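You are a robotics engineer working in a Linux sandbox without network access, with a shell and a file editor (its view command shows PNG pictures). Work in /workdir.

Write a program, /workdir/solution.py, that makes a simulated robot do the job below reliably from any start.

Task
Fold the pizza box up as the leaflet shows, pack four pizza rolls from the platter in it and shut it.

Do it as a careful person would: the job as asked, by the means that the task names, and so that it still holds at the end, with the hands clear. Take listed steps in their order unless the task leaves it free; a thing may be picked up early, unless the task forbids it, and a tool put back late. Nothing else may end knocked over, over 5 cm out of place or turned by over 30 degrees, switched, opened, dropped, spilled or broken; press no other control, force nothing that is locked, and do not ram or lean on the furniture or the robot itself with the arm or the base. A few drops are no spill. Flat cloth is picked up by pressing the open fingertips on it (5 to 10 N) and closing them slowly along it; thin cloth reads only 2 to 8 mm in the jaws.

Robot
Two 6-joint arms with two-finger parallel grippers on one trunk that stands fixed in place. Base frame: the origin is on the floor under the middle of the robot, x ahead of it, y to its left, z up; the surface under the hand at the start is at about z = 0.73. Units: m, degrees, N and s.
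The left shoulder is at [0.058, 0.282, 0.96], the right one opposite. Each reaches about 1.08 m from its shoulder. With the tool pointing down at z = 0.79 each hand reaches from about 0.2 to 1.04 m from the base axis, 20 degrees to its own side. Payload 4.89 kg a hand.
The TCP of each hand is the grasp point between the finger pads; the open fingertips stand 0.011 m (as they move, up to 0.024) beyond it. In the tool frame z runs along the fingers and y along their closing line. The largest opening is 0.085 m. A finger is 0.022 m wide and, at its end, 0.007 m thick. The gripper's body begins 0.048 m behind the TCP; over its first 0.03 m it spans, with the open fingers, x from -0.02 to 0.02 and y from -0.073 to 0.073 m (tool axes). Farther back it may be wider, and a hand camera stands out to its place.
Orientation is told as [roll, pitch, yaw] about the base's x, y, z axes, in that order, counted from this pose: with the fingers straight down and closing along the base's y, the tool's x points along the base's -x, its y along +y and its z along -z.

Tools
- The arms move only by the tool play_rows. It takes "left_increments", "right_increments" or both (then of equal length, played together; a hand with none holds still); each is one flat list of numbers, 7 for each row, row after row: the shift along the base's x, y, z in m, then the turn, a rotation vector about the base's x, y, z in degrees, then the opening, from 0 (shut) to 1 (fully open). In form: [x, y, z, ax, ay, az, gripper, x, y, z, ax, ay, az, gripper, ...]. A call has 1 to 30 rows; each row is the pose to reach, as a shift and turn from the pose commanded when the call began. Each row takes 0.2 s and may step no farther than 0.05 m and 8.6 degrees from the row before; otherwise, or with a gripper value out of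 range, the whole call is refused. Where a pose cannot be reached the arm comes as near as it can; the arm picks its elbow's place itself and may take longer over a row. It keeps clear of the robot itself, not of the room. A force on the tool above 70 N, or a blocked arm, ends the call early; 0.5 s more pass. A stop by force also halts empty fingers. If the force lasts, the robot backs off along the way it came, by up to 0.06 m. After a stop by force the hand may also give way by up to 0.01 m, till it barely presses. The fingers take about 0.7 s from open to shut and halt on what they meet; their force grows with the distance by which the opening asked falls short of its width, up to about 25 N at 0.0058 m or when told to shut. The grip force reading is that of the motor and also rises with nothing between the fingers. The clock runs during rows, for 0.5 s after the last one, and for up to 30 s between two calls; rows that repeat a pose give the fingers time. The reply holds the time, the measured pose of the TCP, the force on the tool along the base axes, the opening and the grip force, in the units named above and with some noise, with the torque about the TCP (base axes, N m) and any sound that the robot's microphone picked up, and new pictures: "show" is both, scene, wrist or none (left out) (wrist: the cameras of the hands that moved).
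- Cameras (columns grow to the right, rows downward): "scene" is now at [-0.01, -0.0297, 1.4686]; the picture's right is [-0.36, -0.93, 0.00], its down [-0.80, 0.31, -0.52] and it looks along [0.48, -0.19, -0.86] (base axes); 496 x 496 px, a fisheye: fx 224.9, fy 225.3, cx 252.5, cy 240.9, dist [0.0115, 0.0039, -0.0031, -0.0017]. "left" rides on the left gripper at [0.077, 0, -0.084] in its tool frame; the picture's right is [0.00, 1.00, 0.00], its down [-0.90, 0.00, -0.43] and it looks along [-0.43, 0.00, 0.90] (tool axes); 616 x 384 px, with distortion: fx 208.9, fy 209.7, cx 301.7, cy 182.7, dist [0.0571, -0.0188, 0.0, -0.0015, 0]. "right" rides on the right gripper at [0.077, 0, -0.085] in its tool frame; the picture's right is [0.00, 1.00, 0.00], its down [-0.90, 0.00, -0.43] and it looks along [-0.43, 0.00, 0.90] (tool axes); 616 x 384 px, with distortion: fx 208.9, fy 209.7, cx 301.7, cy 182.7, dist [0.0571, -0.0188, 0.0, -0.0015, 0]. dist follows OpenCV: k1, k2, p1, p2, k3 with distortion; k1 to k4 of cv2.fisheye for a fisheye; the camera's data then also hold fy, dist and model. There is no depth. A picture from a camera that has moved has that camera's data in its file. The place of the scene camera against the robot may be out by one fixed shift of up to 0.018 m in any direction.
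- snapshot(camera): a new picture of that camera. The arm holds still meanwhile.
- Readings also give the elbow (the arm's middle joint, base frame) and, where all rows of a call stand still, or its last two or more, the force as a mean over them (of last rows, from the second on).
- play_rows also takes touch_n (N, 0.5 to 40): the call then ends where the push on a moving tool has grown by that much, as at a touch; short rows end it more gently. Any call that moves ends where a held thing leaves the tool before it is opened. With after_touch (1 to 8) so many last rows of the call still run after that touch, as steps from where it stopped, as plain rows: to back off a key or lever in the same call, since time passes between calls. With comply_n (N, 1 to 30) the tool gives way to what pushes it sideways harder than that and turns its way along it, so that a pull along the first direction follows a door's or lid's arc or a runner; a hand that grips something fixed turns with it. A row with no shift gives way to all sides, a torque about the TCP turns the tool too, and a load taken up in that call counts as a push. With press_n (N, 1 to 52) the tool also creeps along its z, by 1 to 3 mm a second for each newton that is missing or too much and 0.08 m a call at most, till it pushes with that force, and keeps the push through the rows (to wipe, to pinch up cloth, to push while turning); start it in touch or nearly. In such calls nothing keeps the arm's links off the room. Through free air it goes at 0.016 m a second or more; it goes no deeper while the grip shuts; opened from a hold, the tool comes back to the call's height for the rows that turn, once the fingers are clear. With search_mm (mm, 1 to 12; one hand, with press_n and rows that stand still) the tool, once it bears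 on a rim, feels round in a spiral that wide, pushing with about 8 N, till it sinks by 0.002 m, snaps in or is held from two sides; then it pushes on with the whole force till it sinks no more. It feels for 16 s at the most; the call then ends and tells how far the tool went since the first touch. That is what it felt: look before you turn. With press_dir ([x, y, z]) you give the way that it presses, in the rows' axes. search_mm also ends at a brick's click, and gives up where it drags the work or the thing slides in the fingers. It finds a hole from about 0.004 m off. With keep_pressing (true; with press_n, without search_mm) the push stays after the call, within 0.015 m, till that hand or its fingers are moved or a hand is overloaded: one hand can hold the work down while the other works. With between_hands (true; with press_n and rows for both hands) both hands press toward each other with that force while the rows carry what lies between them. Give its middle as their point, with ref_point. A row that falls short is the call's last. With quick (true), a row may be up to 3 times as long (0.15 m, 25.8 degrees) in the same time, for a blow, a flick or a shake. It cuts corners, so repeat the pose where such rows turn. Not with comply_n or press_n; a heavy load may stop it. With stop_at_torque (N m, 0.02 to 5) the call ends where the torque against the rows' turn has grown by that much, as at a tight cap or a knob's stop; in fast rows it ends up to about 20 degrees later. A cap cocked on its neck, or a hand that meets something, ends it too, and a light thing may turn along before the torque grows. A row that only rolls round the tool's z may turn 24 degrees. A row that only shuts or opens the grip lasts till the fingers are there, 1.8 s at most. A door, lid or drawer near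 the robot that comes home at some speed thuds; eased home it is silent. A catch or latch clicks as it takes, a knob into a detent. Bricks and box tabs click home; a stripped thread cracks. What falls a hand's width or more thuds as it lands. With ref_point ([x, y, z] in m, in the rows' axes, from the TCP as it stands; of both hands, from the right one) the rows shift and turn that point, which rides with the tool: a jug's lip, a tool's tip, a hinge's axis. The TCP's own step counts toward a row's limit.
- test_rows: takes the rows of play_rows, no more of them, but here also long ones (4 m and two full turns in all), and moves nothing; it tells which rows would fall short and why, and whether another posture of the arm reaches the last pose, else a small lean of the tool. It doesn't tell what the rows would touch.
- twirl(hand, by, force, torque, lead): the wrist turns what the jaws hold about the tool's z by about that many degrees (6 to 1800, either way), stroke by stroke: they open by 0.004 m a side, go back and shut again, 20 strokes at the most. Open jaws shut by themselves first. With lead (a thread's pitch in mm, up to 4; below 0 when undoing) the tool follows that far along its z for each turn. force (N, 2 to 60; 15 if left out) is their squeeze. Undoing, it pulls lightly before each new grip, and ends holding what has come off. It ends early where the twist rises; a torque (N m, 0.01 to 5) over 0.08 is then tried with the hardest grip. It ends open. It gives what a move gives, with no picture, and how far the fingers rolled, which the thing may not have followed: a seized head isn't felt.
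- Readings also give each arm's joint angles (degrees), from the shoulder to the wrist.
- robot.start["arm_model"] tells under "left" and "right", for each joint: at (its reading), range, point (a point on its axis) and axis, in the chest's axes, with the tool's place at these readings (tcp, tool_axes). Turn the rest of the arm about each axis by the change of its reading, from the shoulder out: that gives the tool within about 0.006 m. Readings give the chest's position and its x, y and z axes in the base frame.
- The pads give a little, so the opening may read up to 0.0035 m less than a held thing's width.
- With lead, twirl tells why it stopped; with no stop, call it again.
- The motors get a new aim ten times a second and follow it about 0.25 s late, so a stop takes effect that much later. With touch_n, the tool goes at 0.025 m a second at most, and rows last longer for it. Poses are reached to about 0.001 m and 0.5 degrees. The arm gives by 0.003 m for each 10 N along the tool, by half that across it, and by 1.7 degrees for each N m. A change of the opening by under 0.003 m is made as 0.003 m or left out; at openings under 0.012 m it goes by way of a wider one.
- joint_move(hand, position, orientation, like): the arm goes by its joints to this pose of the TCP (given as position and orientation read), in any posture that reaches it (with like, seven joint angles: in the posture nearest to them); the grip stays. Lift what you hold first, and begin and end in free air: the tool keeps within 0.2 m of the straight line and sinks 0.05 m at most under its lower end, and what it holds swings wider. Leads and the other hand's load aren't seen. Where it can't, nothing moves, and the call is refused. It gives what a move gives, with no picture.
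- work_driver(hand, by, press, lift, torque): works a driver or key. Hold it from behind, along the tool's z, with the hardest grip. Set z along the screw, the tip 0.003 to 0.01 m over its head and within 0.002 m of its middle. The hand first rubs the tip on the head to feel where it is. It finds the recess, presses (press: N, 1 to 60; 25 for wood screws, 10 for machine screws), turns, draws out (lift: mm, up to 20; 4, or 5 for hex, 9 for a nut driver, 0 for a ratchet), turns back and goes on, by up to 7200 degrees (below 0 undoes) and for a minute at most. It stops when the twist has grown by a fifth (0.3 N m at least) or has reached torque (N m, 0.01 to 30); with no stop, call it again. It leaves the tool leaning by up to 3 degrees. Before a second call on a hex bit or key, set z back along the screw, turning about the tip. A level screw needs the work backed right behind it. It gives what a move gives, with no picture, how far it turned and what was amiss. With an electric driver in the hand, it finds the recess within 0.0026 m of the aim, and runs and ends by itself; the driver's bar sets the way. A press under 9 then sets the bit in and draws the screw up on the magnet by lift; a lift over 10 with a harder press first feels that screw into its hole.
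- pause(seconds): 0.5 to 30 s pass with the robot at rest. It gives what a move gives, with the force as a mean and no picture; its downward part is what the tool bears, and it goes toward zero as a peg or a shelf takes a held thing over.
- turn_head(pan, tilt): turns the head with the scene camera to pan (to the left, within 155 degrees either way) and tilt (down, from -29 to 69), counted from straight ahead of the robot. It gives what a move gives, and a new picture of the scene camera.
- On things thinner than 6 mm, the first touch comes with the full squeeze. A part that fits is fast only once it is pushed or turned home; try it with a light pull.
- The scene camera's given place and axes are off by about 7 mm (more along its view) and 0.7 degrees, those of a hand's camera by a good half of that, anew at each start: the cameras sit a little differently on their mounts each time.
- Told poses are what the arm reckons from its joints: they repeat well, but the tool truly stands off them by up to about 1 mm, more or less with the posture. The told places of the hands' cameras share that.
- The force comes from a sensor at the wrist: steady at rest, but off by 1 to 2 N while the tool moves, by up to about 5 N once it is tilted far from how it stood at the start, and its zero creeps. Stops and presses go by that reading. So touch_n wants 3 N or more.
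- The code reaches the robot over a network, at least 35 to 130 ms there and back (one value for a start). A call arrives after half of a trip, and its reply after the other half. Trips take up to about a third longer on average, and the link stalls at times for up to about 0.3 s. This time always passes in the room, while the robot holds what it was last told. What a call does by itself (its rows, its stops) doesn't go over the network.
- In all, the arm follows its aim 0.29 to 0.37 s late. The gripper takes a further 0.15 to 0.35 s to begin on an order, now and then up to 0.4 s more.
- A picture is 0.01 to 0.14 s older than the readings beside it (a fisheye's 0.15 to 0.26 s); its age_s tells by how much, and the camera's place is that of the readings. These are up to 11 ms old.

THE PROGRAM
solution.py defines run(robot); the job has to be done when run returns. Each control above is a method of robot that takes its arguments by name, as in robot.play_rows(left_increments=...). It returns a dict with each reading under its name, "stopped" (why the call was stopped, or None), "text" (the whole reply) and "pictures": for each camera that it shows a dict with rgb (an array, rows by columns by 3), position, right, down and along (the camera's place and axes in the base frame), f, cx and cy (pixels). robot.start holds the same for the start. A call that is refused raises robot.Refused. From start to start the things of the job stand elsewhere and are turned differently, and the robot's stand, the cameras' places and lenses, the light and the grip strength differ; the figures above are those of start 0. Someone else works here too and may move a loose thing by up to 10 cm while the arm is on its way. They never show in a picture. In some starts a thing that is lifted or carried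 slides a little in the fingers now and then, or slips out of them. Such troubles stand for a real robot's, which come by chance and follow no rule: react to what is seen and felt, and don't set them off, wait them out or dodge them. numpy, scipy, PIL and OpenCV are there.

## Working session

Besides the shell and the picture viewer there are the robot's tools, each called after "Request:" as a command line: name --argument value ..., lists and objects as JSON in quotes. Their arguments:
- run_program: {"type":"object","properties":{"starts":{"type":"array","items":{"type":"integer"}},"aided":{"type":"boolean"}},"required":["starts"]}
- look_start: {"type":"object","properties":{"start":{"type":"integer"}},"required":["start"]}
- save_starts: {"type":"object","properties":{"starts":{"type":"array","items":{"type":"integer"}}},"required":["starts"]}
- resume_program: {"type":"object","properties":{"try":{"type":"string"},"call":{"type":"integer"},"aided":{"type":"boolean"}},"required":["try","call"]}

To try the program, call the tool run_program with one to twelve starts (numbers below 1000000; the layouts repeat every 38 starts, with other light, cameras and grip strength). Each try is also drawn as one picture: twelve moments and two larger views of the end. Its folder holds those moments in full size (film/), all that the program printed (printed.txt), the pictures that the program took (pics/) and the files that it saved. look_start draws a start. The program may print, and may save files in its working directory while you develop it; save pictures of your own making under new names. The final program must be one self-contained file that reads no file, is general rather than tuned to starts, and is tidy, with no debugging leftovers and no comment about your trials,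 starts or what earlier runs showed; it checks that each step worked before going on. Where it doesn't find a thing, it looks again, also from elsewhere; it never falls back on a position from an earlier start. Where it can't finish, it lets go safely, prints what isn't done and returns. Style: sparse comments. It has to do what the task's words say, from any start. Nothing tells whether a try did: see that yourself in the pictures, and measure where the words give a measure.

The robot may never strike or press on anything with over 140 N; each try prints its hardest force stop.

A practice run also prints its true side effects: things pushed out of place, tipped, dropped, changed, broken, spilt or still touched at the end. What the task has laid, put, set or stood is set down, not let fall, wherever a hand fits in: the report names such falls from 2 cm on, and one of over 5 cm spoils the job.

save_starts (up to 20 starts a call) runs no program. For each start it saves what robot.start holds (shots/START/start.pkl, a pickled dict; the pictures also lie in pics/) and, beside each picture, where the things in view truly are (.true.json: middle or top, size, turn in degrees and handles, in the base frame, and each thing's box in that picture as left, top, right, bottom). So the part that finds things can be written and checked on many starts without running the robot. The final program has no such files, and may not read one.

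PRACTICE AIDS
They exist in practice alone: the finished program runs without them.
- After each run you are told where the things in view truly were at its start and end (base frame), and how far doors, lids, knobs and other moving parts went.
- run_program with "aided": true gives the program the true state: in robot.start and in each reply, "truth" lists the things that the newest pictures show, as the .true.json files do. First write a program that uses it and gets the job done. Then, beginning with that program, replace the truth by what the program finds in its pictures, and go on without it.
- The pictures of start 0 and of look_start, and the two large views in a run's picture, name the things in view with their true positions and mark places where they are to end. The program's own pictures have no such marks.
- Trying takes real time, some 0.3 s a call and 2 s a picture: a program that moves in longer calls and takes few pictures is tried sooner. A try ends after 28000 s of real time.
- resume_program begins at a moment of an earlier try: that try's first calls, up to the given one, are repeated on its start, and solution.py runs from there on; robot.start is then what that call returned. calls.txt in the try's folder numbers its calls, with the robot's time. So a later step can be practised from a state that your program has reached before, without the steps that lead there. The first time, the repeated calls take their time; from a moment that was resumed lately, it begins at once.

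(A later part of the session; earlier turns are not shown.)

```bash
cd /workdir && cat src/a_model.py src/c_plan.py
```

```text
"""Fold a flat pizza box as its leaflet shows, pack four pizza rolls into it and shut it.

The box frame lies on the table under the middle of the base, with y toward the lid. The left hand
works on the front half of the box and the right hand on the back half; one holds while the other folds.
"""
import contextlib
import itertools
import re

import cv2
import numpy as np
from scipy.spatial.transform import Rotation

LEFT, RIGHT = 'left', 'right'
TABLE = 0.73
CARD = 0.003
HALF_X, HALF_Y = 0.0865, 0.0915
WALL = 0.051
EAR_Y = 0.088
LID_X, LID_LENGTH = 0.082, 0.173
LID_END = HALF_Y + WALL + LID_LENGTH
WING, FLAP = 0.043, 0.0425
FRONT_END = 0.1995
ROLL_RADIUS, ROLL_FOOT, ROLL_HEIGHT = 0.027, 0.004, 0.022
SHADE, LIT = 1, 2
X, Y, Z = np.eye(3)


class Setback(Exception):
    """A step did not work out, but may be tried again."""


def sin(degrees):
    return np.sin(np.radians(degrees))


def cos(degrees):
    return np.cos(np.radians(degrees))


def wrap(degrees):
    return (degrees + 180) % 360 - 180


def unit(v):
    return v / (np.linalg.norm(v, axis=-1, keepdims=True) + 1e-12)


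def turn(axis, degrees):
    return Rotation.from_rotvec(np.multiply.outer(np.radians(degrees), axis)).as_matrix()


def grid(*axes):
    return np.stack(np.meshgrid(*axes, indexing='ij'), -1).reshape(-1, len(axes))


def span(reach, step):
    count = int(round(reach / step))
    return np.arange(-count, count + 1) * step


def place(pose, points):
    """Box-frame points in the base frame, for one pose (x, y, yaw) or an array of them."""
    pose, points = np.asarray(pose, float), np.asarray(points, float)
    x, y, yaw = (pose[..., i].reshape(pose.shape[:-1] + (1,) * (points.ndim - 1)) for i in range(3))
    c, s = cos(yaw), sin(yaw)
    u, v, w = points[..., 0], points[..., 1], points[..., 2]
    return np.stack(np.broadcast_arrays(x + c * u - s * v, y + s * u + c * v, TABLE + w), -1)


# ---------------------------------------------------------------- the box

class Panel:
    """A convex piece of card, given where it lies in the flat blank."""

    def __init__(self, parent, hinge, outward, outline):
        self.parent = parent
        self.pivot = np.array([*np.multiply(outward, hinge), CARD / 2])
        self.axis = np.cross([*outward, 0.0], Z)
        outline = np.array(outline, np.float32)
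        corners = outline[cv2.convexHull(outline, returnPoints=False)[:, 0]].astype(float)
        self.corners = np.c_[corners, np.zeros(len(corners))]
        sides = np.roll(self.corners, -1, 0) - self.corners
        normals = np.cross(unit(sides), Z)
        self.normals = np.vstack([normals, Z, -Z])
        self.offsets = np.r_[(normals * self.corners).sum(1), CARD, 0.0]
        self.beyond = self.corners + sides / 2 + normals * 0.001 + Z * CARD / 2
        self.white = np.ones(len(self.normals), bool)
        counts = (np.linalg.norm(sides, axis=1) / 0.006).astype(int)
        side = np.repeat(np.arange(len(sides)), counts)
        along = np.concatenate([(np.arange(n) + 1.0) / (n + 1) for n in counts])
        self.rim = self.corners[side] + sides[side] * along[:, None]
        self.rim_normals = normals[side]
        face = self.corners.mean(0) + grid(span(0.1, 0.008), span(0.1, 0.008), [CARD / 2])
        self.face = face[self.holds(face)]

    def holds(self, points):
        return (points @ self.normals.T <= self.offsets).all(1)


def lay_out_blank():
    def band(near, far, near_half, far_half=None):
        return [(s * half, y) for s in (-1, 1) for half, y in ((near_half, near), (far_half or near_half, far))]

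    def mirrored(points, sx, sy=1):
        return [(sx * x, sy * y) for x, y in points]

    panels = {
        'base': Panel(None, -HALF_Y, (0, -1), band(-HALF_Y, HALF_Y, HALF_X)),
        'front': Panel('base', HALF_Y, (0, -1), band(-HALF_Y, -0.1427, HALF_X, 0.088)),
        'top': Panel('front', 0.1427, (0, -1), band(-0.1427, -0.1495, 0.084)),
        'inner': Panel('top', 0.1495, (0, -1), band(-0.1495, -FRONT_END, 0.084, 0.081)),
        'back': Panel(None, HALF_Y, (0, 1), band(HALF_Y, HALF_Y + WALL, 0.086)),
        'lid': Panel('back', HALF_Y + WALL, (0, 1), band(HALF_Y + WALL, LID_END, LID_X)),
        'flap': Panel('lid', LID_END, (0, 1), band(LID_END, LID_END + FLAP, 0.077, 0.066)),
    }
    side = [(HALF_X, -EAR_Y), (HALF_X + WALL, -EAR_Y), (HALF_X + WALL, EAR_Y), (HALF_X, EAR_Y)]
    wing = [(LID_X, 0.147), (0.093, 0.152), (0.106, 0.163), (0.116, 0.177), (0.125, 0.196), (0.125, 0.292),
            (LID_X, 0.309)]
    tab = [(0.03, -FRONT_END), (0.063, -FRONT_END), (0.062, -0.2025), (0.031, -0.2025)]
    for sx in (-1, 1):
        panels['side', sx] = Panel('base', HALF_X, (sx, 0), mirrored(side, sx))
        panels['wing', sx] = Panel('lid', LID_X, (sx, 0), mirrored(wing, sx))
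        panels['tab', sx] = Panel('inner', FRONT_END, (0, -1), mirrored(tab, sx))
        for sy, end in ((-1, 0.149), (1, 0.1468)):
            ear = [(0.09, EAR_Y), (0.1357, EAR_Y), (0.1357, end - 0.017), (0.126, end), (0.09, end)]
            panels['ear', sx, sy] = Panel(('side', sx), EAR_Y, (0, sy), mirrored(ear, sx, sy))
    for panel in panels.values():
        panel.white[:-2] = np.any([other.holds(panel.beyond) for other in panels.values()], 0)
    return panels


PANELS = lay_out_blank()
SIDES = [('side', sx) for sx in (-1, 1)]
WINGS = [('wing', sx) for sx in (-1, 1)]
EARS = [('ear', sx, sy) for sx in (-1, 1) for sy in (-1, 1)]
LATCHED = {'front': 90.0, 'top': 80.0, 'inner': 99.0, ('side', -1): 89.8, ('side', 1): 89.8,
           ('ear', -1, -1): 90.0, ('ear', 1, -1): 90.0}


def carried_by(name):
    """The panel and all that hangs on it."""
    return [name] + [n for child, panel in PANELS.items() if panel.parent == name for n in carried_by(child)]


class Box:
    """Pose (x, y, yaw) and the fold angle of each panel; base and back wall count from the table."""

    def __init__(self, pose, angles=None):
        self.pose = np.array(pose, float)
        self.angles = dict(angles or dict.fromkeys(PANELS, 0.0))

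    def changed(self, angles):
        return Box(self.pose, {**self.angles, **angles})

    def latched(self):
        return all(self.angles[name] == angle for name, angle in LATCHED.items())

    def springy(self):
        """The panels that have been bent and that nothing holds."""
        held = LATCHED if self.latched() else ()
        return [name for name, angle in self.angles.items() if angle and name not in held]

    def frames(self):
        """Rotation and shift that take each panel from the flat blank to the base frame."""
        frames, flat = {}, (turn(Z, self.pose[2]), np.array([*self.pose[:2], TABLE]))
        for name, panel in PANELS.items():
            rotation, shift = frames.get(panel.parent, flat)
            folded = rotation @ turn(panel.axis, self.angles[name])
            frames[name] = folded, shift + (rotation - folded) @ panel.pivot
        return frames

    def point(self, name, point):
        """Box-frame place of a point of the flat blank that rides on a panel."""
        rotation, shift = Box((0, 0, 0), self.angles).frames()[name]
        return np.asarray(point, float) @ rotation.T + shift - Z * TABLE

    def corners(self):
        frames = Box((0, 0, 0), self.angles).frames()
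        return np.vstack([PANELS[name].corners @ turned.T + shift for name, (turned, shift) in frames.items()]) - Z * TABLE

    def distance(self, pose):
        """How far the box would have to move to come to another pose."""
        ends = [(0, -0.2, 0), (0, 0.25, 0)]
        return np.linalg.norm(place(pose, ends) - place(self.pose, ends), axis=1).max()


def in_box_frame(box, points):
    return (points - box.pose[:2]) @ turn(Z, box.pose[2])[:2, :2]


def cast(frames, origin, rays):
    """Distance to the card along each ray, and how it looks there: a white face is LIT or in the SHADE."""
    depth, light = np.full(len(rays), np.inf), np.zeros(len(rays), int)
    for name, (rotation, shift) in frames.items():
        panel = PANELS[name]
        normals = panel.normals @ rotation.T
        slope = normals @ rays.T + 1e-12
        reach = (panel.offsets + normals @ (shift - origin))[:, None] / slope
        entries = np.where(slope < 0, reach, -np.inf)
        entry = entries.max(0)
        hit = (entry > 0) & (entry < depth) & (entry < np.where(slope > 0, reach, np.inf).min(0))
        looks = panel.white * np.where(normals[:, 2] > 0.45, LIT, SHADE)
        depth[hit], light[hit] = entry[hit], looks[entries[:, hit].argmax(0)]
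    return depth, light


# ---------------------------------------------------------------- tool poses and reach

class Pose:
    """Place and axes of a TCP in the base frame, with the opening of the jaws."""

    def __init__(self, position, axes, gap):
        self.position, self.axes, self.gap = np.asarray(position, float), axes, gap

    def shifted(self, by):
        return Pose(self.position + by, self.axes, self.gap)

    def opened(self, gap):
        return Pose(self.position, self.axes, gap)

    def tip(self):
        return self.position + self.axes[:, 2] * finger_length(self.gap)


def finger_length(gap):
    """How far the fingertips stand beyond the TCP; they swing forward as the jaws shut."""
    return np.sqrt(0.0567 ** 2 - (gap / 2 - 0.0055) ** 2) - 0.0325


def tool(camera, toward=(0, 0), lean=0.0):
    """Axes of a tool that points down, its camera on the side given by an angle, its top leaning toward (x, y)."""
    return turn(np.cross(Z, [*toward, 0.0]), lean) @ turn(Z, camera) @ np.diag([1.0, -1.0, -1.0])


class Arm:
    """Kinematics of an elbow-up arm, enough to tell how comfortably it reaches a pose."""

    def __init__(self, start, hand):
        model = start['arm_model'][hand]
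        points, axes = np.array(model['point']), np.array(model['axis'])
        self.base = points[0] + start['chest position']
        self.offset = (points[0] - points[5]) @ axes[1]
        self.wrist = np.linalg.norm(points[6] - points[5]) / np.sqrt(2)
        self.hand = (model['tcp'] - points[5]) @ np.array(model['tool_axes'])[2]
        self.length = sum(np.linalg.norm(np.cross(points[j] - points[i], axes[1])) for i, j in ((1, 3), (3, 4)))

    def posture(self, position, axes):
        """Distance from shoulder to wrist, and the roll of the last joint."""
        along = axes[..., 2]
        centre = position - self.hand * along - self.base
        radius = np.maximum(np.hypot(centre[..., 0], centre[..., 1]), abs(self.offset))
        heading = np.arctan2(centre[..., 1], centre[..., 0]) + np.arcsin(self.offset / radius)
        ahead = np.stack([np.cos(heading), np.sin(heading), 0 * heading], -1)
        link = unit(np.cross(along, np.cross(Z, ahead)))
        wrist = centre - self.wrist * link
        roll = np.degrees(np.arctan2((link * axes[..., 1]).sum(-1), -(link * axes[..., 0]).sum(-1)))
        return np.hypot((wrist * ahead).sum(-1), wrist[..., 2]), roll

    def margin(self, position, axes):
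        """How far (m) the arm is from its full stretch, from the trunk and from the stop of its wrist."""
        stretch, roll = self.posture(position, axes)
        radius = np.linalg.norm((position - self.hand * axes[..., 2] - self.base)[..., :2], axis=-1)
        limits = self.length - 0.004 - stretch, radius - 0.295, position[..., 0] - 0.26, (170 - np.abs(roll)) / 300
        return np.min(np.broadcast_arrays(*limits), 0)


# ---------------------------------------------------------------- where to work

def patches(mask, least):
    """The convex hulls of the sizeable patches of a mask."""
    mask = cv2.morphologyEx(mask.astype(np.uint8), cv2.MORPH_OPEN, np.ones((3, 3), np.uint8))
    contours = cv2.findContours(mask, cv2.RETR_EXTERNAL, cv2.CHAIN_APPROX_SIMPLE)[0]
    return [cv2.convexHull(c) for c in contours if cv2.contourArea(c) >= least]


def best_rectangle(gains):
    """Corners of the rectangle round the middle of a map that gathers the most gain."""
    size = len(gains)
    middle, best = size // 2, (-np.inf, None)
    for angle in np.arange(0, 90, 1.0):
        warp = cv2.getRotationMatrix2D((middle, middle), angle, 1)
        turned = cv2.warpAffine(gains, warp, (size, size), borderValue=-1)
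        limits = [(middle - 20, middle + 20)] * 2
        for axis in (0, 1, 0, 1):
            sums = np.cumsum(np.take(turned, range(*limits[1 - axis]), 1 - axis).sum(1 - axis))
            limits[axis] = sums[:middle].argmin(), middle + sums[middle:].argmax()
        gain = turned[slice(*limits[0]), slice(*limits[1])].sum()
        if gain > best[0]:
            corners = np.array([(limits[1][i], limits[0][j], 1) for i, j in ((0, 0), (0, 1), (1, 1), (1, 0))])
            best = gain, corners @ cv2.invertAffineTransform(warp).T
    return np.int32(np.rint(best[1]))


class Ground:
    """Maps of the distance to the table's edge, to the platter and to the leaflet."""

    CELL, SIZE = 0.005, 300

    def __init__(self, views, box):
        self.corner = box.pose[:2] - self.CELL * self.SIZE / 2
        cells = grid(np.arange(self.SIZE), np.arange(self.SIZE)).reshape(self.SIZE, self.SIZE, 2)[..., ::-1]
        points = np.dstack([self.corner + cells * self.CELL, np.full(cells.shape[:2], TABLE)])
        wood, blue, pale, card, light = np.zeros((5, self.SIZE, self.SIZE), bool)
        for view in views:
            pixels, origin = view.project(points), view.camera()[0]
            rgb = view.sample(pixels, view.rgb)
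            wood |= is_wood(rgb, view.level)
            light |= rgb.max(2) > 0.5 * view.level
            if view.name != 'scene':
                hit = np.isfinite(cast(box.frames(), origin, unit(points - origin).reshape(-1, 3))[0])
                hit = cv2.dilate(hit.reshape(wood.shape).astype(np.uint8), np.ones((5, 5), np.uint8)) > 0
                blue |= is_blue(rgb, view.level)
                pale |= (view.sample(pixels) > 0.55) & ~hit
                card |= hit
        gains = np.select([wood, card, light | blue], [1.0, 0.5, -0.1], -1.0)
        gains *= np.exp(-((points[..., :2] - place(box.pose, [0, 0.07, 0])[:2]) ** 2).sum(2) / 0.4 ** 2)
        table = self.filled([best_rectangle(gains.astype(np.float32))])
        inland = cv2.erode(table, np.ones((5, 5), np.uint8)) > 0
        platter = self.filled(sorted(patches(blue & inland, 100), key=cv2.contourArea)[-1:])
        leaflet = self.filled(patches(pale & ~wood & inland & (platter == 0), 100))
        self.table = self.distance(table) - self.distance(1 - table)
        self.platter = self.distance(1 - platter) - self.distance(platter)
        self.leaflet = self.distance(1 - leaflet) - self.distance(leaflet)

    def filled(self, hulls):
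        mask = np.zeros((self.SIZE, self.SIZE), np.uint8)
        for hull in hulls:
            cv2.fillConvexPoly(mask, hull, 1)
        return mask

    def distance(self, mask):
        return np.minimum(cv2.distanceTransform(mask, cv2.DIST_L2, 5) * self.CELL, 1.0)

    def at(self, field, points):
        cells = np.clip(np.rint((points[..., :2] - self.corner) / self.CELL), 0, self.SIZE - 1).astype(int)
        return field[cells[..., 1], cells[..., 0]]

    def bare(self, points):
        return self.at(np.minimum(self.table, np.minimum(self.platter, self.leaflet)), points) > 0.015


class Stage:
    """What a part of the job needs, in the box frame: tool poses, and places that need table or free room."""

    def __init__(self, poses, borne, fingers, wrists, then=None):
        self.poses, self.then = poses, then
        self.borne, self.fingers, self.wrists = (np.c_[points, np.zeros(len(points))]
                                                 for points in (borne, fingers, wrists))

    def awkwardness(self, poses, ground, arms):
        """How badly each pose of the box lacks reach, table under it or room around it (m squared)."""
        def lack(field, points, wanted):
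            return shortfall(ground.at(field, place(poses, points)), wanted)

        yaws = turn(Z, poses[:, 2])
        margins = np.stack([arms[hand].margin(place(poses, np.array(tip) - 0.02 * axes[:, 2]), yaws @ axes)
                            for hand, tip, axes in self.poses], -1)
        askew = np.abs(wrap(poses[:, 2] - easy_yaw(poses)))[:, None]
        return (8 * shortfall(margins, 0.015) + 0.1 * shortfall(margins, 0.05) + 2e-5 * shortfall(YAW_PLAY + 2, askew)
                + lack(ground.table, self.borne, 0.015) + 0.01 * lack(ground.table, self.fingers, 0.0)
                + 2 * lack(ground.platter, self.fingers, 0.02) + 2 * lack(ground.leaflet, self.fingers, 0.04)
                + lack(ground.leaflet, self.wrists, 0.0) + 0.02 * lack(ground.leaflet, self.wrists, 0.04))


def shortfall(values, wanted):
    return (np.maximum(0, wanted - values) ** 2).sum(-1)


def easy_yaw(poses):
    """The turn of the box at which the two arms keep best clear of each other."""
    return 160 + 110 * poses[:, 1]


def both_sides(*points):
    return [(sx * x, y) for x, y in points for sx in (-1, 1)]


CAMERA_SIDE = {LEFT: -90, RIGHT: 90}
YAW_PLAY, WORTH_A_SLIDE = 12, 0.022 ** 2
SHUTTING = Stage(
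    poses=[(LEFT, (0.1, -0.04, 0.1), tool(-90, (1, 0), 37)), (RIGHT, (-0.1, -0.04, 0.1), tool(90, (-1, 0), 37)),
           (LEFT, (-0.04, 0.04, 0.1), tool(-90)), (LEFT, (0, -0.12, 0.02), tool(-90, (0, -1), 25)),
           (RIGHT, (0, 0.3, 0.08), tool(0, (0, 1), 35))],
    borne=both_sides((0.1, -0.1), (0.1, 0.1)),
    fingers=both_sides((0.11, -0.11), (0.11, 0), (0.11, 0.11), (0.11, 0.25), (0, -0.14)),
    wrists=[(-0.26, -0.06), (-0.26, 0.045)])
CREASING = Stage(
    poses=[(RIGHT, (0.12, 0.245, 0.02), tool(90, (1, 0), 33)), (RIGHT, (-0.12, 0.245, 0.02), tool(90, (-1, 0), 33)),
           (RIGHT, (0, 0.355, 0.02), tool(0, (0, 1), 33)), (LEFT, (0, 0.18, 0.09), tool(-90, (0, -1), 20))],
    borne=both_sides((0.1, -0.09), (0.1, 0.1), (0.08, 0.25), (0, 0.3)),
    fingers=both_sides((0.09, -0.095), (0, -0.095), (0.09, 0.05), (0.15, 0.2), (0.15, 0.29), (0.07, 0.37)),
    wrists=[(-0.26, 0.14), (-0.26, 0.25)], then=SHUTTING)
FOLDING = Stage(
    poses=[(LEFT, (0, -0.185, 0), tool(0, (0, -1), 25)), (LEFT, (0, -0.075, 0.06), tool(0, (0, -1), 40)),
           (LEFT, (-0.156, -0.13, 0.065), tool(-90, (1, 0), 9)), (LEFT, (0.137, -0.14, 0.02), tool(-90, (-1, 0), 6)),
           (RIGHT, (-0.13, 0.045, 0.02), tool(90, (-1, 0), 33)), (RIGHT, (0.13, 0.045, 0.02), tool(90, (1, 0), 33)),
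           (RIGHT, (0.137, 0.14, 0.02), tool(90, (-1, 0), 6))],
    borne=both_sides((0.1, -0.1), (0.1, 0.1), (0, -0.19), (0, 0.2)),
    fingers=both_sides((0, -0.235), (0.085, -0.2), (0.137, -0.15), (0.15, -0.05), (0.17, 0.045), (0.137, 0.15),
                       (0.125, 0.29), (0.07, 0.36)),
    wrists=[(-0.26, -0.06), (-0.26, 0.045), (-0.26, 0.14), (-0.2, -0.2), (0, -0.3)], then=CREASING)


def choose_workplace(box, stage, ground, arms):
    """The best pose to which the box can be slid straight; None if it is about as well placed as it is."""
    present = stage.awkwardness(box.pose[None], ground, arms)[0]
    if present < WORTH_A_SLIDE:
        return None
    poses = grid(np.arange(0.4, 0.75, 0.01), box.pose[1] + span(0.32, 0.01), span(YAW_PLAY, 3))
    poses[:, 2] = box.pose[2] + wrap(poses[:, 2] + easy_yaw(poses) - box.pose[2])
    costs = stage.awkwardness(poses, ground, arms)
    ranks, later = costs + 2e-4 * np.linalg.norm((poses - box.pose) * [1, 1, 0.004], axis=1), stage.then
    while later:
        ranks += 0.2 * np.minimum(later.awkwardness(poses, ground, arms), 3 * WORTH_A_SLIDE)
        later = later.then
    obstacles, corners = np.minimum(ground.platter, ground.leaflet), box.corners()
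    room = np.minimum(ground.at(obstacles, place(box.pose, corners)) - 0.004, 0.012)
    for best in np.argsort(ranks):
        if (ground.at(obstacles, place(np.linspace(box.pose, poses[best], 12), corners)) >= room).all():
            worth = present - costs[best] > WORTH_A_SLIDE and box.distance(poses[best]) > 0.012
            return poses[best] if worth else None
```

```bash
cd /workdir && cat src/d_hands.py src/e_bench.py
```

```text
# ---------------------------------------------------------------- moving

HANDS = (LEFT, RIGHT)
OPEN = 0.085
FAST, STEADY, SLOW = 0.045, 0.012, 0.006
ROWS_PER_CALL = 30


class Hands:
    """Plays paths of poses on the two arms and keeps the last reading."""

    def __init__(self, robot):
        self.robot, self.reading = robot, robot.start
        self.arms = {hand: Arm(robot.start, hand) for hand in HANDS}
        self.aim = {hand: self.measured(hand) for hand in HANDS}

    def measured(self, hand):
        axes = Rotation.from_euler('xyz', self.reading[hand + '_orientation'], degrees=True).as_matrix() @ tool(180)
        return Pose(self.reading[hand + '_position'], axes, min(OPEN, self.reading[hand + '_finger_gap']))

    def force(self, hand):
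        return np.array(self.reading[hand + '_wrist_force'])

    def sync(self, hand):
        self.aim[hand] = self.measured(hand).opened(self.aim[hand].gap)

    def wait(self, seconds):
        self.reading = self.robot.pause(seconds=seconds)

    def rows(self, paths, step):
        """The paths cut into rows, each a dict of poses that the hands reach together."""
        rows, last = [], {hand: self.aim[hand] for hand in paths}
        for index in range(max(map(len, paths.values()))):
            goal = {hand: path[min(index, len(path) - 1)] for hand, path in paths.items()}
            shifts = {hand: goal[hand].position - last[hand].position for hand in paths}
            turns = {hand: Rotation.from_matrix(goal[hand].axes @ last[hand].axes.T).as_rotvec(True) for hand in paths}
            count = int(max(max(np.linalg.norm(shifts[h]) / step, np.linalg.norm(turns[h]) / 8) for h in paths)) + 1
            for part in np.arange(1, count + 1) / count:
                rows.append({hand: Pose(last[hand].position + part * shifts[hand],
                                        turn(turns[hand], part) @ last[hand].axes, goal[hand].gap) for hand in paths})
            last = goal
        return rows

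    def move(self, paths, step=FAST, rest=0, **options):
        """Follow the paths. Returns False if a touch that was asked for ended the move."""
        rows = self.rows(paths, step)
        rows += rows[-1:] * rest
        while rows:
            batch, increments = rows[:ROWS_PER_CALL], {}
            for hand in paths:
                aim = self.aim[hand]
                increments[hand + '_increments'] = [float(value) for row in batch for value in (
                    *(row[hand].position - aim.position),
                    *Rotation.from_matrix(row[hand].axes @ aim.axes.T).as_rotvec(True), row[hand].gap / OPEN)]
            self.reading = self.robot.play_rows(**increments, **options)
            self.aim.update(batch[-1])
            rows = rows[len(batch):]
            stopped, short = self.reading['stopped'], 'short by' in self.reading['text']
            if not stopped and not short:
                continue
            row = re.search(r'in row (\d+)', stopped or '')
            done = min(int(row[1]), len(batch)) if row else len(batch)
            self.aim.update(batch[done - 1])
            for hand in paths:
                self.sync(hand)
            if short:
                raise Setback('a hand cannot reach its place')
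            if 'held thing' in stopped:
                # also reported when card springs off a finger, so the caller judges by what it sees and feels
                rows = batch[min(done, len(batch) - 1):] + rows if done < len(batch) or rows else []
                rows = rows and self.rows({hand: [row[hand] for row in rows] for hand in paths}, max(step, STEADY))
            elif 'touch_n' in options and 'limit' not in stopped:
                return False
            else:
                raise Setback('a hand was stopped: ' + stopped)
        return True

    def grip(self, hand, gap):
        self.move({hand: [self.aim[hand].opened(gap)]}, rest=3)

    def halfway(self, hand, start, goal):
        """A pose between two others, by way of which the wrist rolls without meeting its stop."""
        arm, middle = self.arms[hand], (start.position + goal.position) / 2
        roll = np.mean([arm.posture(pose.position, pose.axes)[1] for pose in (start, goal)])
        axes = turn(Rotation.from_matrix(goal.axes @ start.axes.T).as_rotvec(True), 0.5) @ start.axes
        if abs(arm.posture(middle, axes)[1] - roll) > 45:
            axes = tool(arm.posture(middle, tool(0))[1] - roll)
        return Pose(middle, axes, goal.gap)

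    def within_reach(self, hand, pose):
        """The pose, drawn toward the arm's base as far as the arm needs."""
        arm = self.arms[hand]
        shifts = np.arange(0, 0.3, 0.005)[:, None] * unit((arm.base - pose.position) * [1, 1, 0])
        return pose.shifted(shifts[np.argmax(arm.posture(pose.position + shifts, pose.axes)[0] < arm.length - 0.008)])

    def travel(self, goals, clearance):
        """Up to the clearance, across and down; ends at rest with the aims checked against the readings."""
        def path(hand):
            start, end = (pose.shifted(Z * max(0, TABLE + clearance - pose.tip()[2]))
                          for pose in (self.aim[hand], goals[hand]))
            return [self.within_reach(hand, pose) for pose in (start, self.halfway(hand, start, end), end)] + [goals[hand]]

        self.move({hand: path(hand) for hand in goals}, rest=1)
        for hand in goals:
            self.sync(hand)

    def back_off(self, hand, distance):
        """Draw a hand back along its fingers."""
        self.sync(hand)
        aim = self.aim[hand]
        self.move({hand: [self.within_reach(hand, aim.shifted(-distance * aim.axes[:, 2]))]}, 0.02, rest=1)



# ---------------------------------------------------------------- working on the box

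HOVER, ABOVE_LID, ABOVE_LEAFLET = 0.12, 0.27, 0.31
FINGER_HALF = 0.011
HOLD_FORCE, SIDE_STIFFNESS = 40, 2400
END = {LEFT: -1, RIGHT: 1}
OTHER = {LEFT: RIGHT, RIGHT: LEFT}


def fingertip(box, point, axes, gap, pad=0 * X, edge=0 * X):
    """The pose that puts the fingertips at a box-frame point; pad picks a finger and edge a corner, by direction."""
    spot = [FINGER_HALF * np.sign(axes[:, 0] @ edge), gap / 2 * np.sign(axes[:, 1] @ pad), finger_length(gap)]
    return Pose(place(box.pose, point - axes @ spot), turn(Z, box.pose[2]) @ axes, gap)


class Crease:
    """Poses of a hand whose jaws close across a crease that lies on the table."""

    def __init__(self, box, camera, outward, point):
        self.box, self.camera, self.outward, self.origin = box, camera, outward, np.array([*point, 0.0])

    def pose(self, lean, out, up, gap=0.05, pad=1):
        axes = tool(self.camera, self.outward[:2], lean)
        return fingertip(self.box, self.origin + out * self.outward + up * Z, axes, gap, pad * self.outward)

    def abreast(self, y):
        """The same crease, worked on as near to this y as it runs."""
        return Crease(self.box, self.camera, self.outward, (self.origin[0], y if self.outward[0] else self.origin[1]))

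    def behind(self, angle, radius, lean):
        """The tip of the outer pad against the outer face of a panel that stands at this angle."""
        half = CARD / 2
        return self.pose(lean, radius * cos(angle) + half * sin(angle), half + radius * sin(angle) - half * cos(angle))


class Bench:
    """The hands, the cameras and what is known of the box."""

    def __init__(self, robot):
        self.robot, self.hands = robot, Hands(robot)
        self.cameras = {name: Camera(name, robot.start['pictures'][name]) for name in ('scene', *HANDS)}
        self.box = self.ground = self.holder = None
        self.unsure, self.tolerance, self.attempt = set(), 5.0, 0

    def view(self, name):
        return View(self.cameras[name], self.robot.snapshot(camera=name)['pictures'][name])

    def look(self, views=None, leeway=0.04):
        """Find the box afresh, and the panels that are being worked on; returns how far it has moved."""
        box = track(views or [self.view(hand) for hand in HANDS], self.box, self.unsure, self.tolerance, self.ground)
        if box is None:
            raise Setback('the box is not seen clearly')
        moved, self.box = box.distance(self.box.pose), box
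        if moved > leeway:
            raise Setback('the box has moved')
        return moved

    def look_again(self):
        """Find the box from high above, from other places if need be."""
        for middle, apart, height in ((0.05, 0.13, ABOVE_LID), (0.0, 0.12, 0.19), (0.03, 0.2, ABOVE_LEAFLET)):
            height = max(height, self.clearance())
            goals = {hand: self.lookout(hand, middle + END[hand] * apart, height).opened(0.015) for hand in HANDS}
            with contextlib.suppress(Setback):
                self.hands.travel({hand: self.hands.within_reach(hand, goals[hand]) for hand in HANDS}, height)
                return self.look(leeway=np.inf)
        raise Setback('the box is not found')

    def angle(self, name):
        return self.box.angles[name]

    def expect(self, angles):
        self.box = self.box.changed(angles)
        self.unsure |= set(angles) - {'top', 'inner', 'lid'}

    def lookout(self, hand, y=None, height=HOVER):
        """A pose over the hand's own end of the box, from which its camera sees along the box."""
        y = END[hand] * 0.11 if y is None else y
        return fingertip(self.box, (0, y, height), tool(CAMERA_SIDE[hand], (0, END[hand]), 10), 0.05)

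    def clearance(self):
        """A height at which the fingertips pass over all of the box."""
        return max(HOVER, 0.03 + self.box.corners()[:, 2].max())

    def travel(self, goals):
        self.hands.travel(goals, self.clearance())

    def hold(self, hand, y, worker_y=None, worker=True, lean=20):
        """Press the box on the table with one hand, which keeps pressing while the other works."""
        if self.holder == (hand, y):
            return
        self.let_go()

        def pose(height):
            return fingertip(self.box, (0, y, height), tool(CAMERA_SIDE[hand], (0, END[hand]), lean), 0.04)

        worker_y = y - END[hand] * 0.17 if worker_y is None else worker_y
        for _ in range(3):
            aside = {OTHER[hand]: self.lookout(OTHER[hand], worker_y, self.clearance())} if worker else {}
            self.travel({hand: pose(0.09), **aside})
            if self.look() < 0.01:
                break
        self.hands.move({hand: [pose(0.06), pose(0.0115)]}, STEADY)
        self.holder = hand, y
        if y > HALF_Y:
            # the creased back wall tips the base up a little while the lid is held flat
            self.box = self.box.changed({'back': 0, 'lid': 0})
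            self.expect({'base': 5})
        self.press(0 * X)
        if self.hands.force(hand)[2] < 0.5 * HOLD_FORCE or worker and self.look() > 0.012:
            raise Setback('the box is not held down')

    def press(self, shift):
        hand = self.holder[0]
        self.hands.move({hand: [self.hands.aim[hand].shifted(shift)]}, rest=2,
                        press_n=HOLD_FORCE, press_dir=[0, 0, -1], keep_pressing=True)

    def brace(self, outward):
        """Load the holding hand against a push that is to come, which the table alone would not bear."""
        excess = (self.hands.force(self.holder[0]) + 6.5 * outward) * [1, 1, 0]
        self.press(np.clip(excess / SIDE_STIFFNESS, -0.007, 0.007))

    def let_go(self):
        if self.holder:
            hand, self.holder = self.holder[0], None
            self.hands.sync(hand)
            self.hands.move({hand: [self.hands.aim[hand].shifted(0.04 * Z)]}, STEADY, rest=1)
            self.hands.sync(hand)
            if self.angle('base'):
                self.box = self.box.changed({'base': 0, 'back': 5})
                self.unsure.discard('base')

    def prise(self, hand, crease, length, push=13.5, top=50, follow=0.5, ease=0.0):
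        """Lift a flat panel: press a pad against its cut edge, swing it up and let it spring back."""
        hands, beside = self.hands, length + 0.007
        outward = turn(Z, self.box.pose[2]) @ crease.outward
        self.travel({hand: crease.pose(4, beside, 0.065)})
        self.brace(outward)
        hands.move({hand: [crease.pose(4, beside, 0.007)]}, STEADY, rest=1)
        idle = hands.force(hand)
        probe = crease.pose(4, beside, -0.0025)
        hands.move({hand: [probe]}, SLOW, rest=1)
        floor = 0.0
        if hands.force(hand)[2] - idle[2] > 2:
            floor = hands.measured(hand).position[2] - probe.position[2] - 0.0021
        if floor > 0.0025:
            raise Setback('a finger landed on the card instead of beside it')
        radius, low = length - 0.006, floor - 0.0012
        hands.move({hand: [crease.pose(4, beside, low), crease.pose(4, radius, low)]}, 0.003, rest=1)
        felt = (hands.force(hand) - idle) @ outward
        if felt < 3:
            raise Setback('the finger missed the edge of the card')
        radius -= np.clip((push + self.attempt - felt) / 1700, -0.002, 0.005)
        angles = np.arange(0, top + 1, 5)
        swing = [crease.pose(4 + follow * a, r * cos(a), np.interp(a, [0, 15], [low, floor]) + (r + 0.002) * sin(a))
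                 for a, r in zip(angles, radius + np.interp(angles, [10, 30], [0, ease]))]
        hands.move({hand: swing[:1] * 2 + swing}, STEADY, rest=1)
        lifted = (hands.force(hand) - idle) @ outward > 3
        hands.move({hand: [crease.pose(4 + follow * top, length + 0.008, 0.75 * length * sin(top) + 0.006)]}, STEADY)
        if not lifted:
            raise Setback('the card slipped off the finger')

    def bend(self, hand, crease, length, start, end, dwell, least_lean=5):
        """Get the outer finger under a raised panel, carry it round and keep it there while the crease sets."""
        angles = np.linspace(max(20, start - 15), end, 14)
        leans = np.clip(90 - angles, least_lean, 33)
        out, up = length * cos(start) + 0.007, np.clip(length * sin(start) - 0.012, 0.0055, 0.028)
        if self.hands.aim[hand].tip()[2] > TABLE + 0.09:
            self.travel({hand: crease.pose(leans[0], out, 0.07)})
        path = [crease.pose(leans[0], out, up)] + [crease.behind(a, length - 0.014, k) for a, k in zip(angles, leans)]
        self.hands.move({hand: path}, STEADY, rest=1)
        self.hands.wait(dwell)

    def fold(self, hand, name, crease, length, end, dwell, also=()):
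        """Fold a panel well past its place, so that it stays up when it springs back."""
        start = self.angle(name)
        self.unsure.add(name)
        if start < 9:
            # nearly in line with the holding hand, or the push would turn the box
            self.prise(hand, crease.abreast(self.holder[1] + 0.035), length)
            start = 13
        self.expect({name: 0.55 * end, **dict(also)})
        self.bend(hand, crease, length, start, end, dwell)
        out = length * cos(0.42 * end) + 0.006
        back = [crease.behind(a, length - 0.014, 5) for a in np.linspace(end, 0.5 * end, 5)]
        self.hands.move({hand: back + [crease.pose(5, out, 0.036), crease.pose(5, out, 0.08)]}, 0.03)
        self.inspect(hand, crease.origin[1] + 0.03)

    def inspect(self, hand, y):
        self.travel({hand: self.lookout(hand, y)})
        self.look()

    def withdraw(self):
        """Open both hands and take them clear above the box, the one that holds it last."""
        hands = self.hands
        for hand in sorted(HANDS, key=lambda hand: bool(self.holder) and hand == self.holder[0]):
            with contextlib.suppress(Setback, self.robot.Refused):
                if self.holder and hand == self.holder[0]:
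                    self.let_go()
                hands.sync(hand)
                if hands.aim[hand].gap < 0.06:
                    hands.grip(hand, min(OPEN, max(0.04, hands.measured(hand).gap + 0.012)))
                if hands.aim[hand].tip()[2] < TABLE + ABOVE_LID:
                    hands.back_off(hand, 0.08)
```

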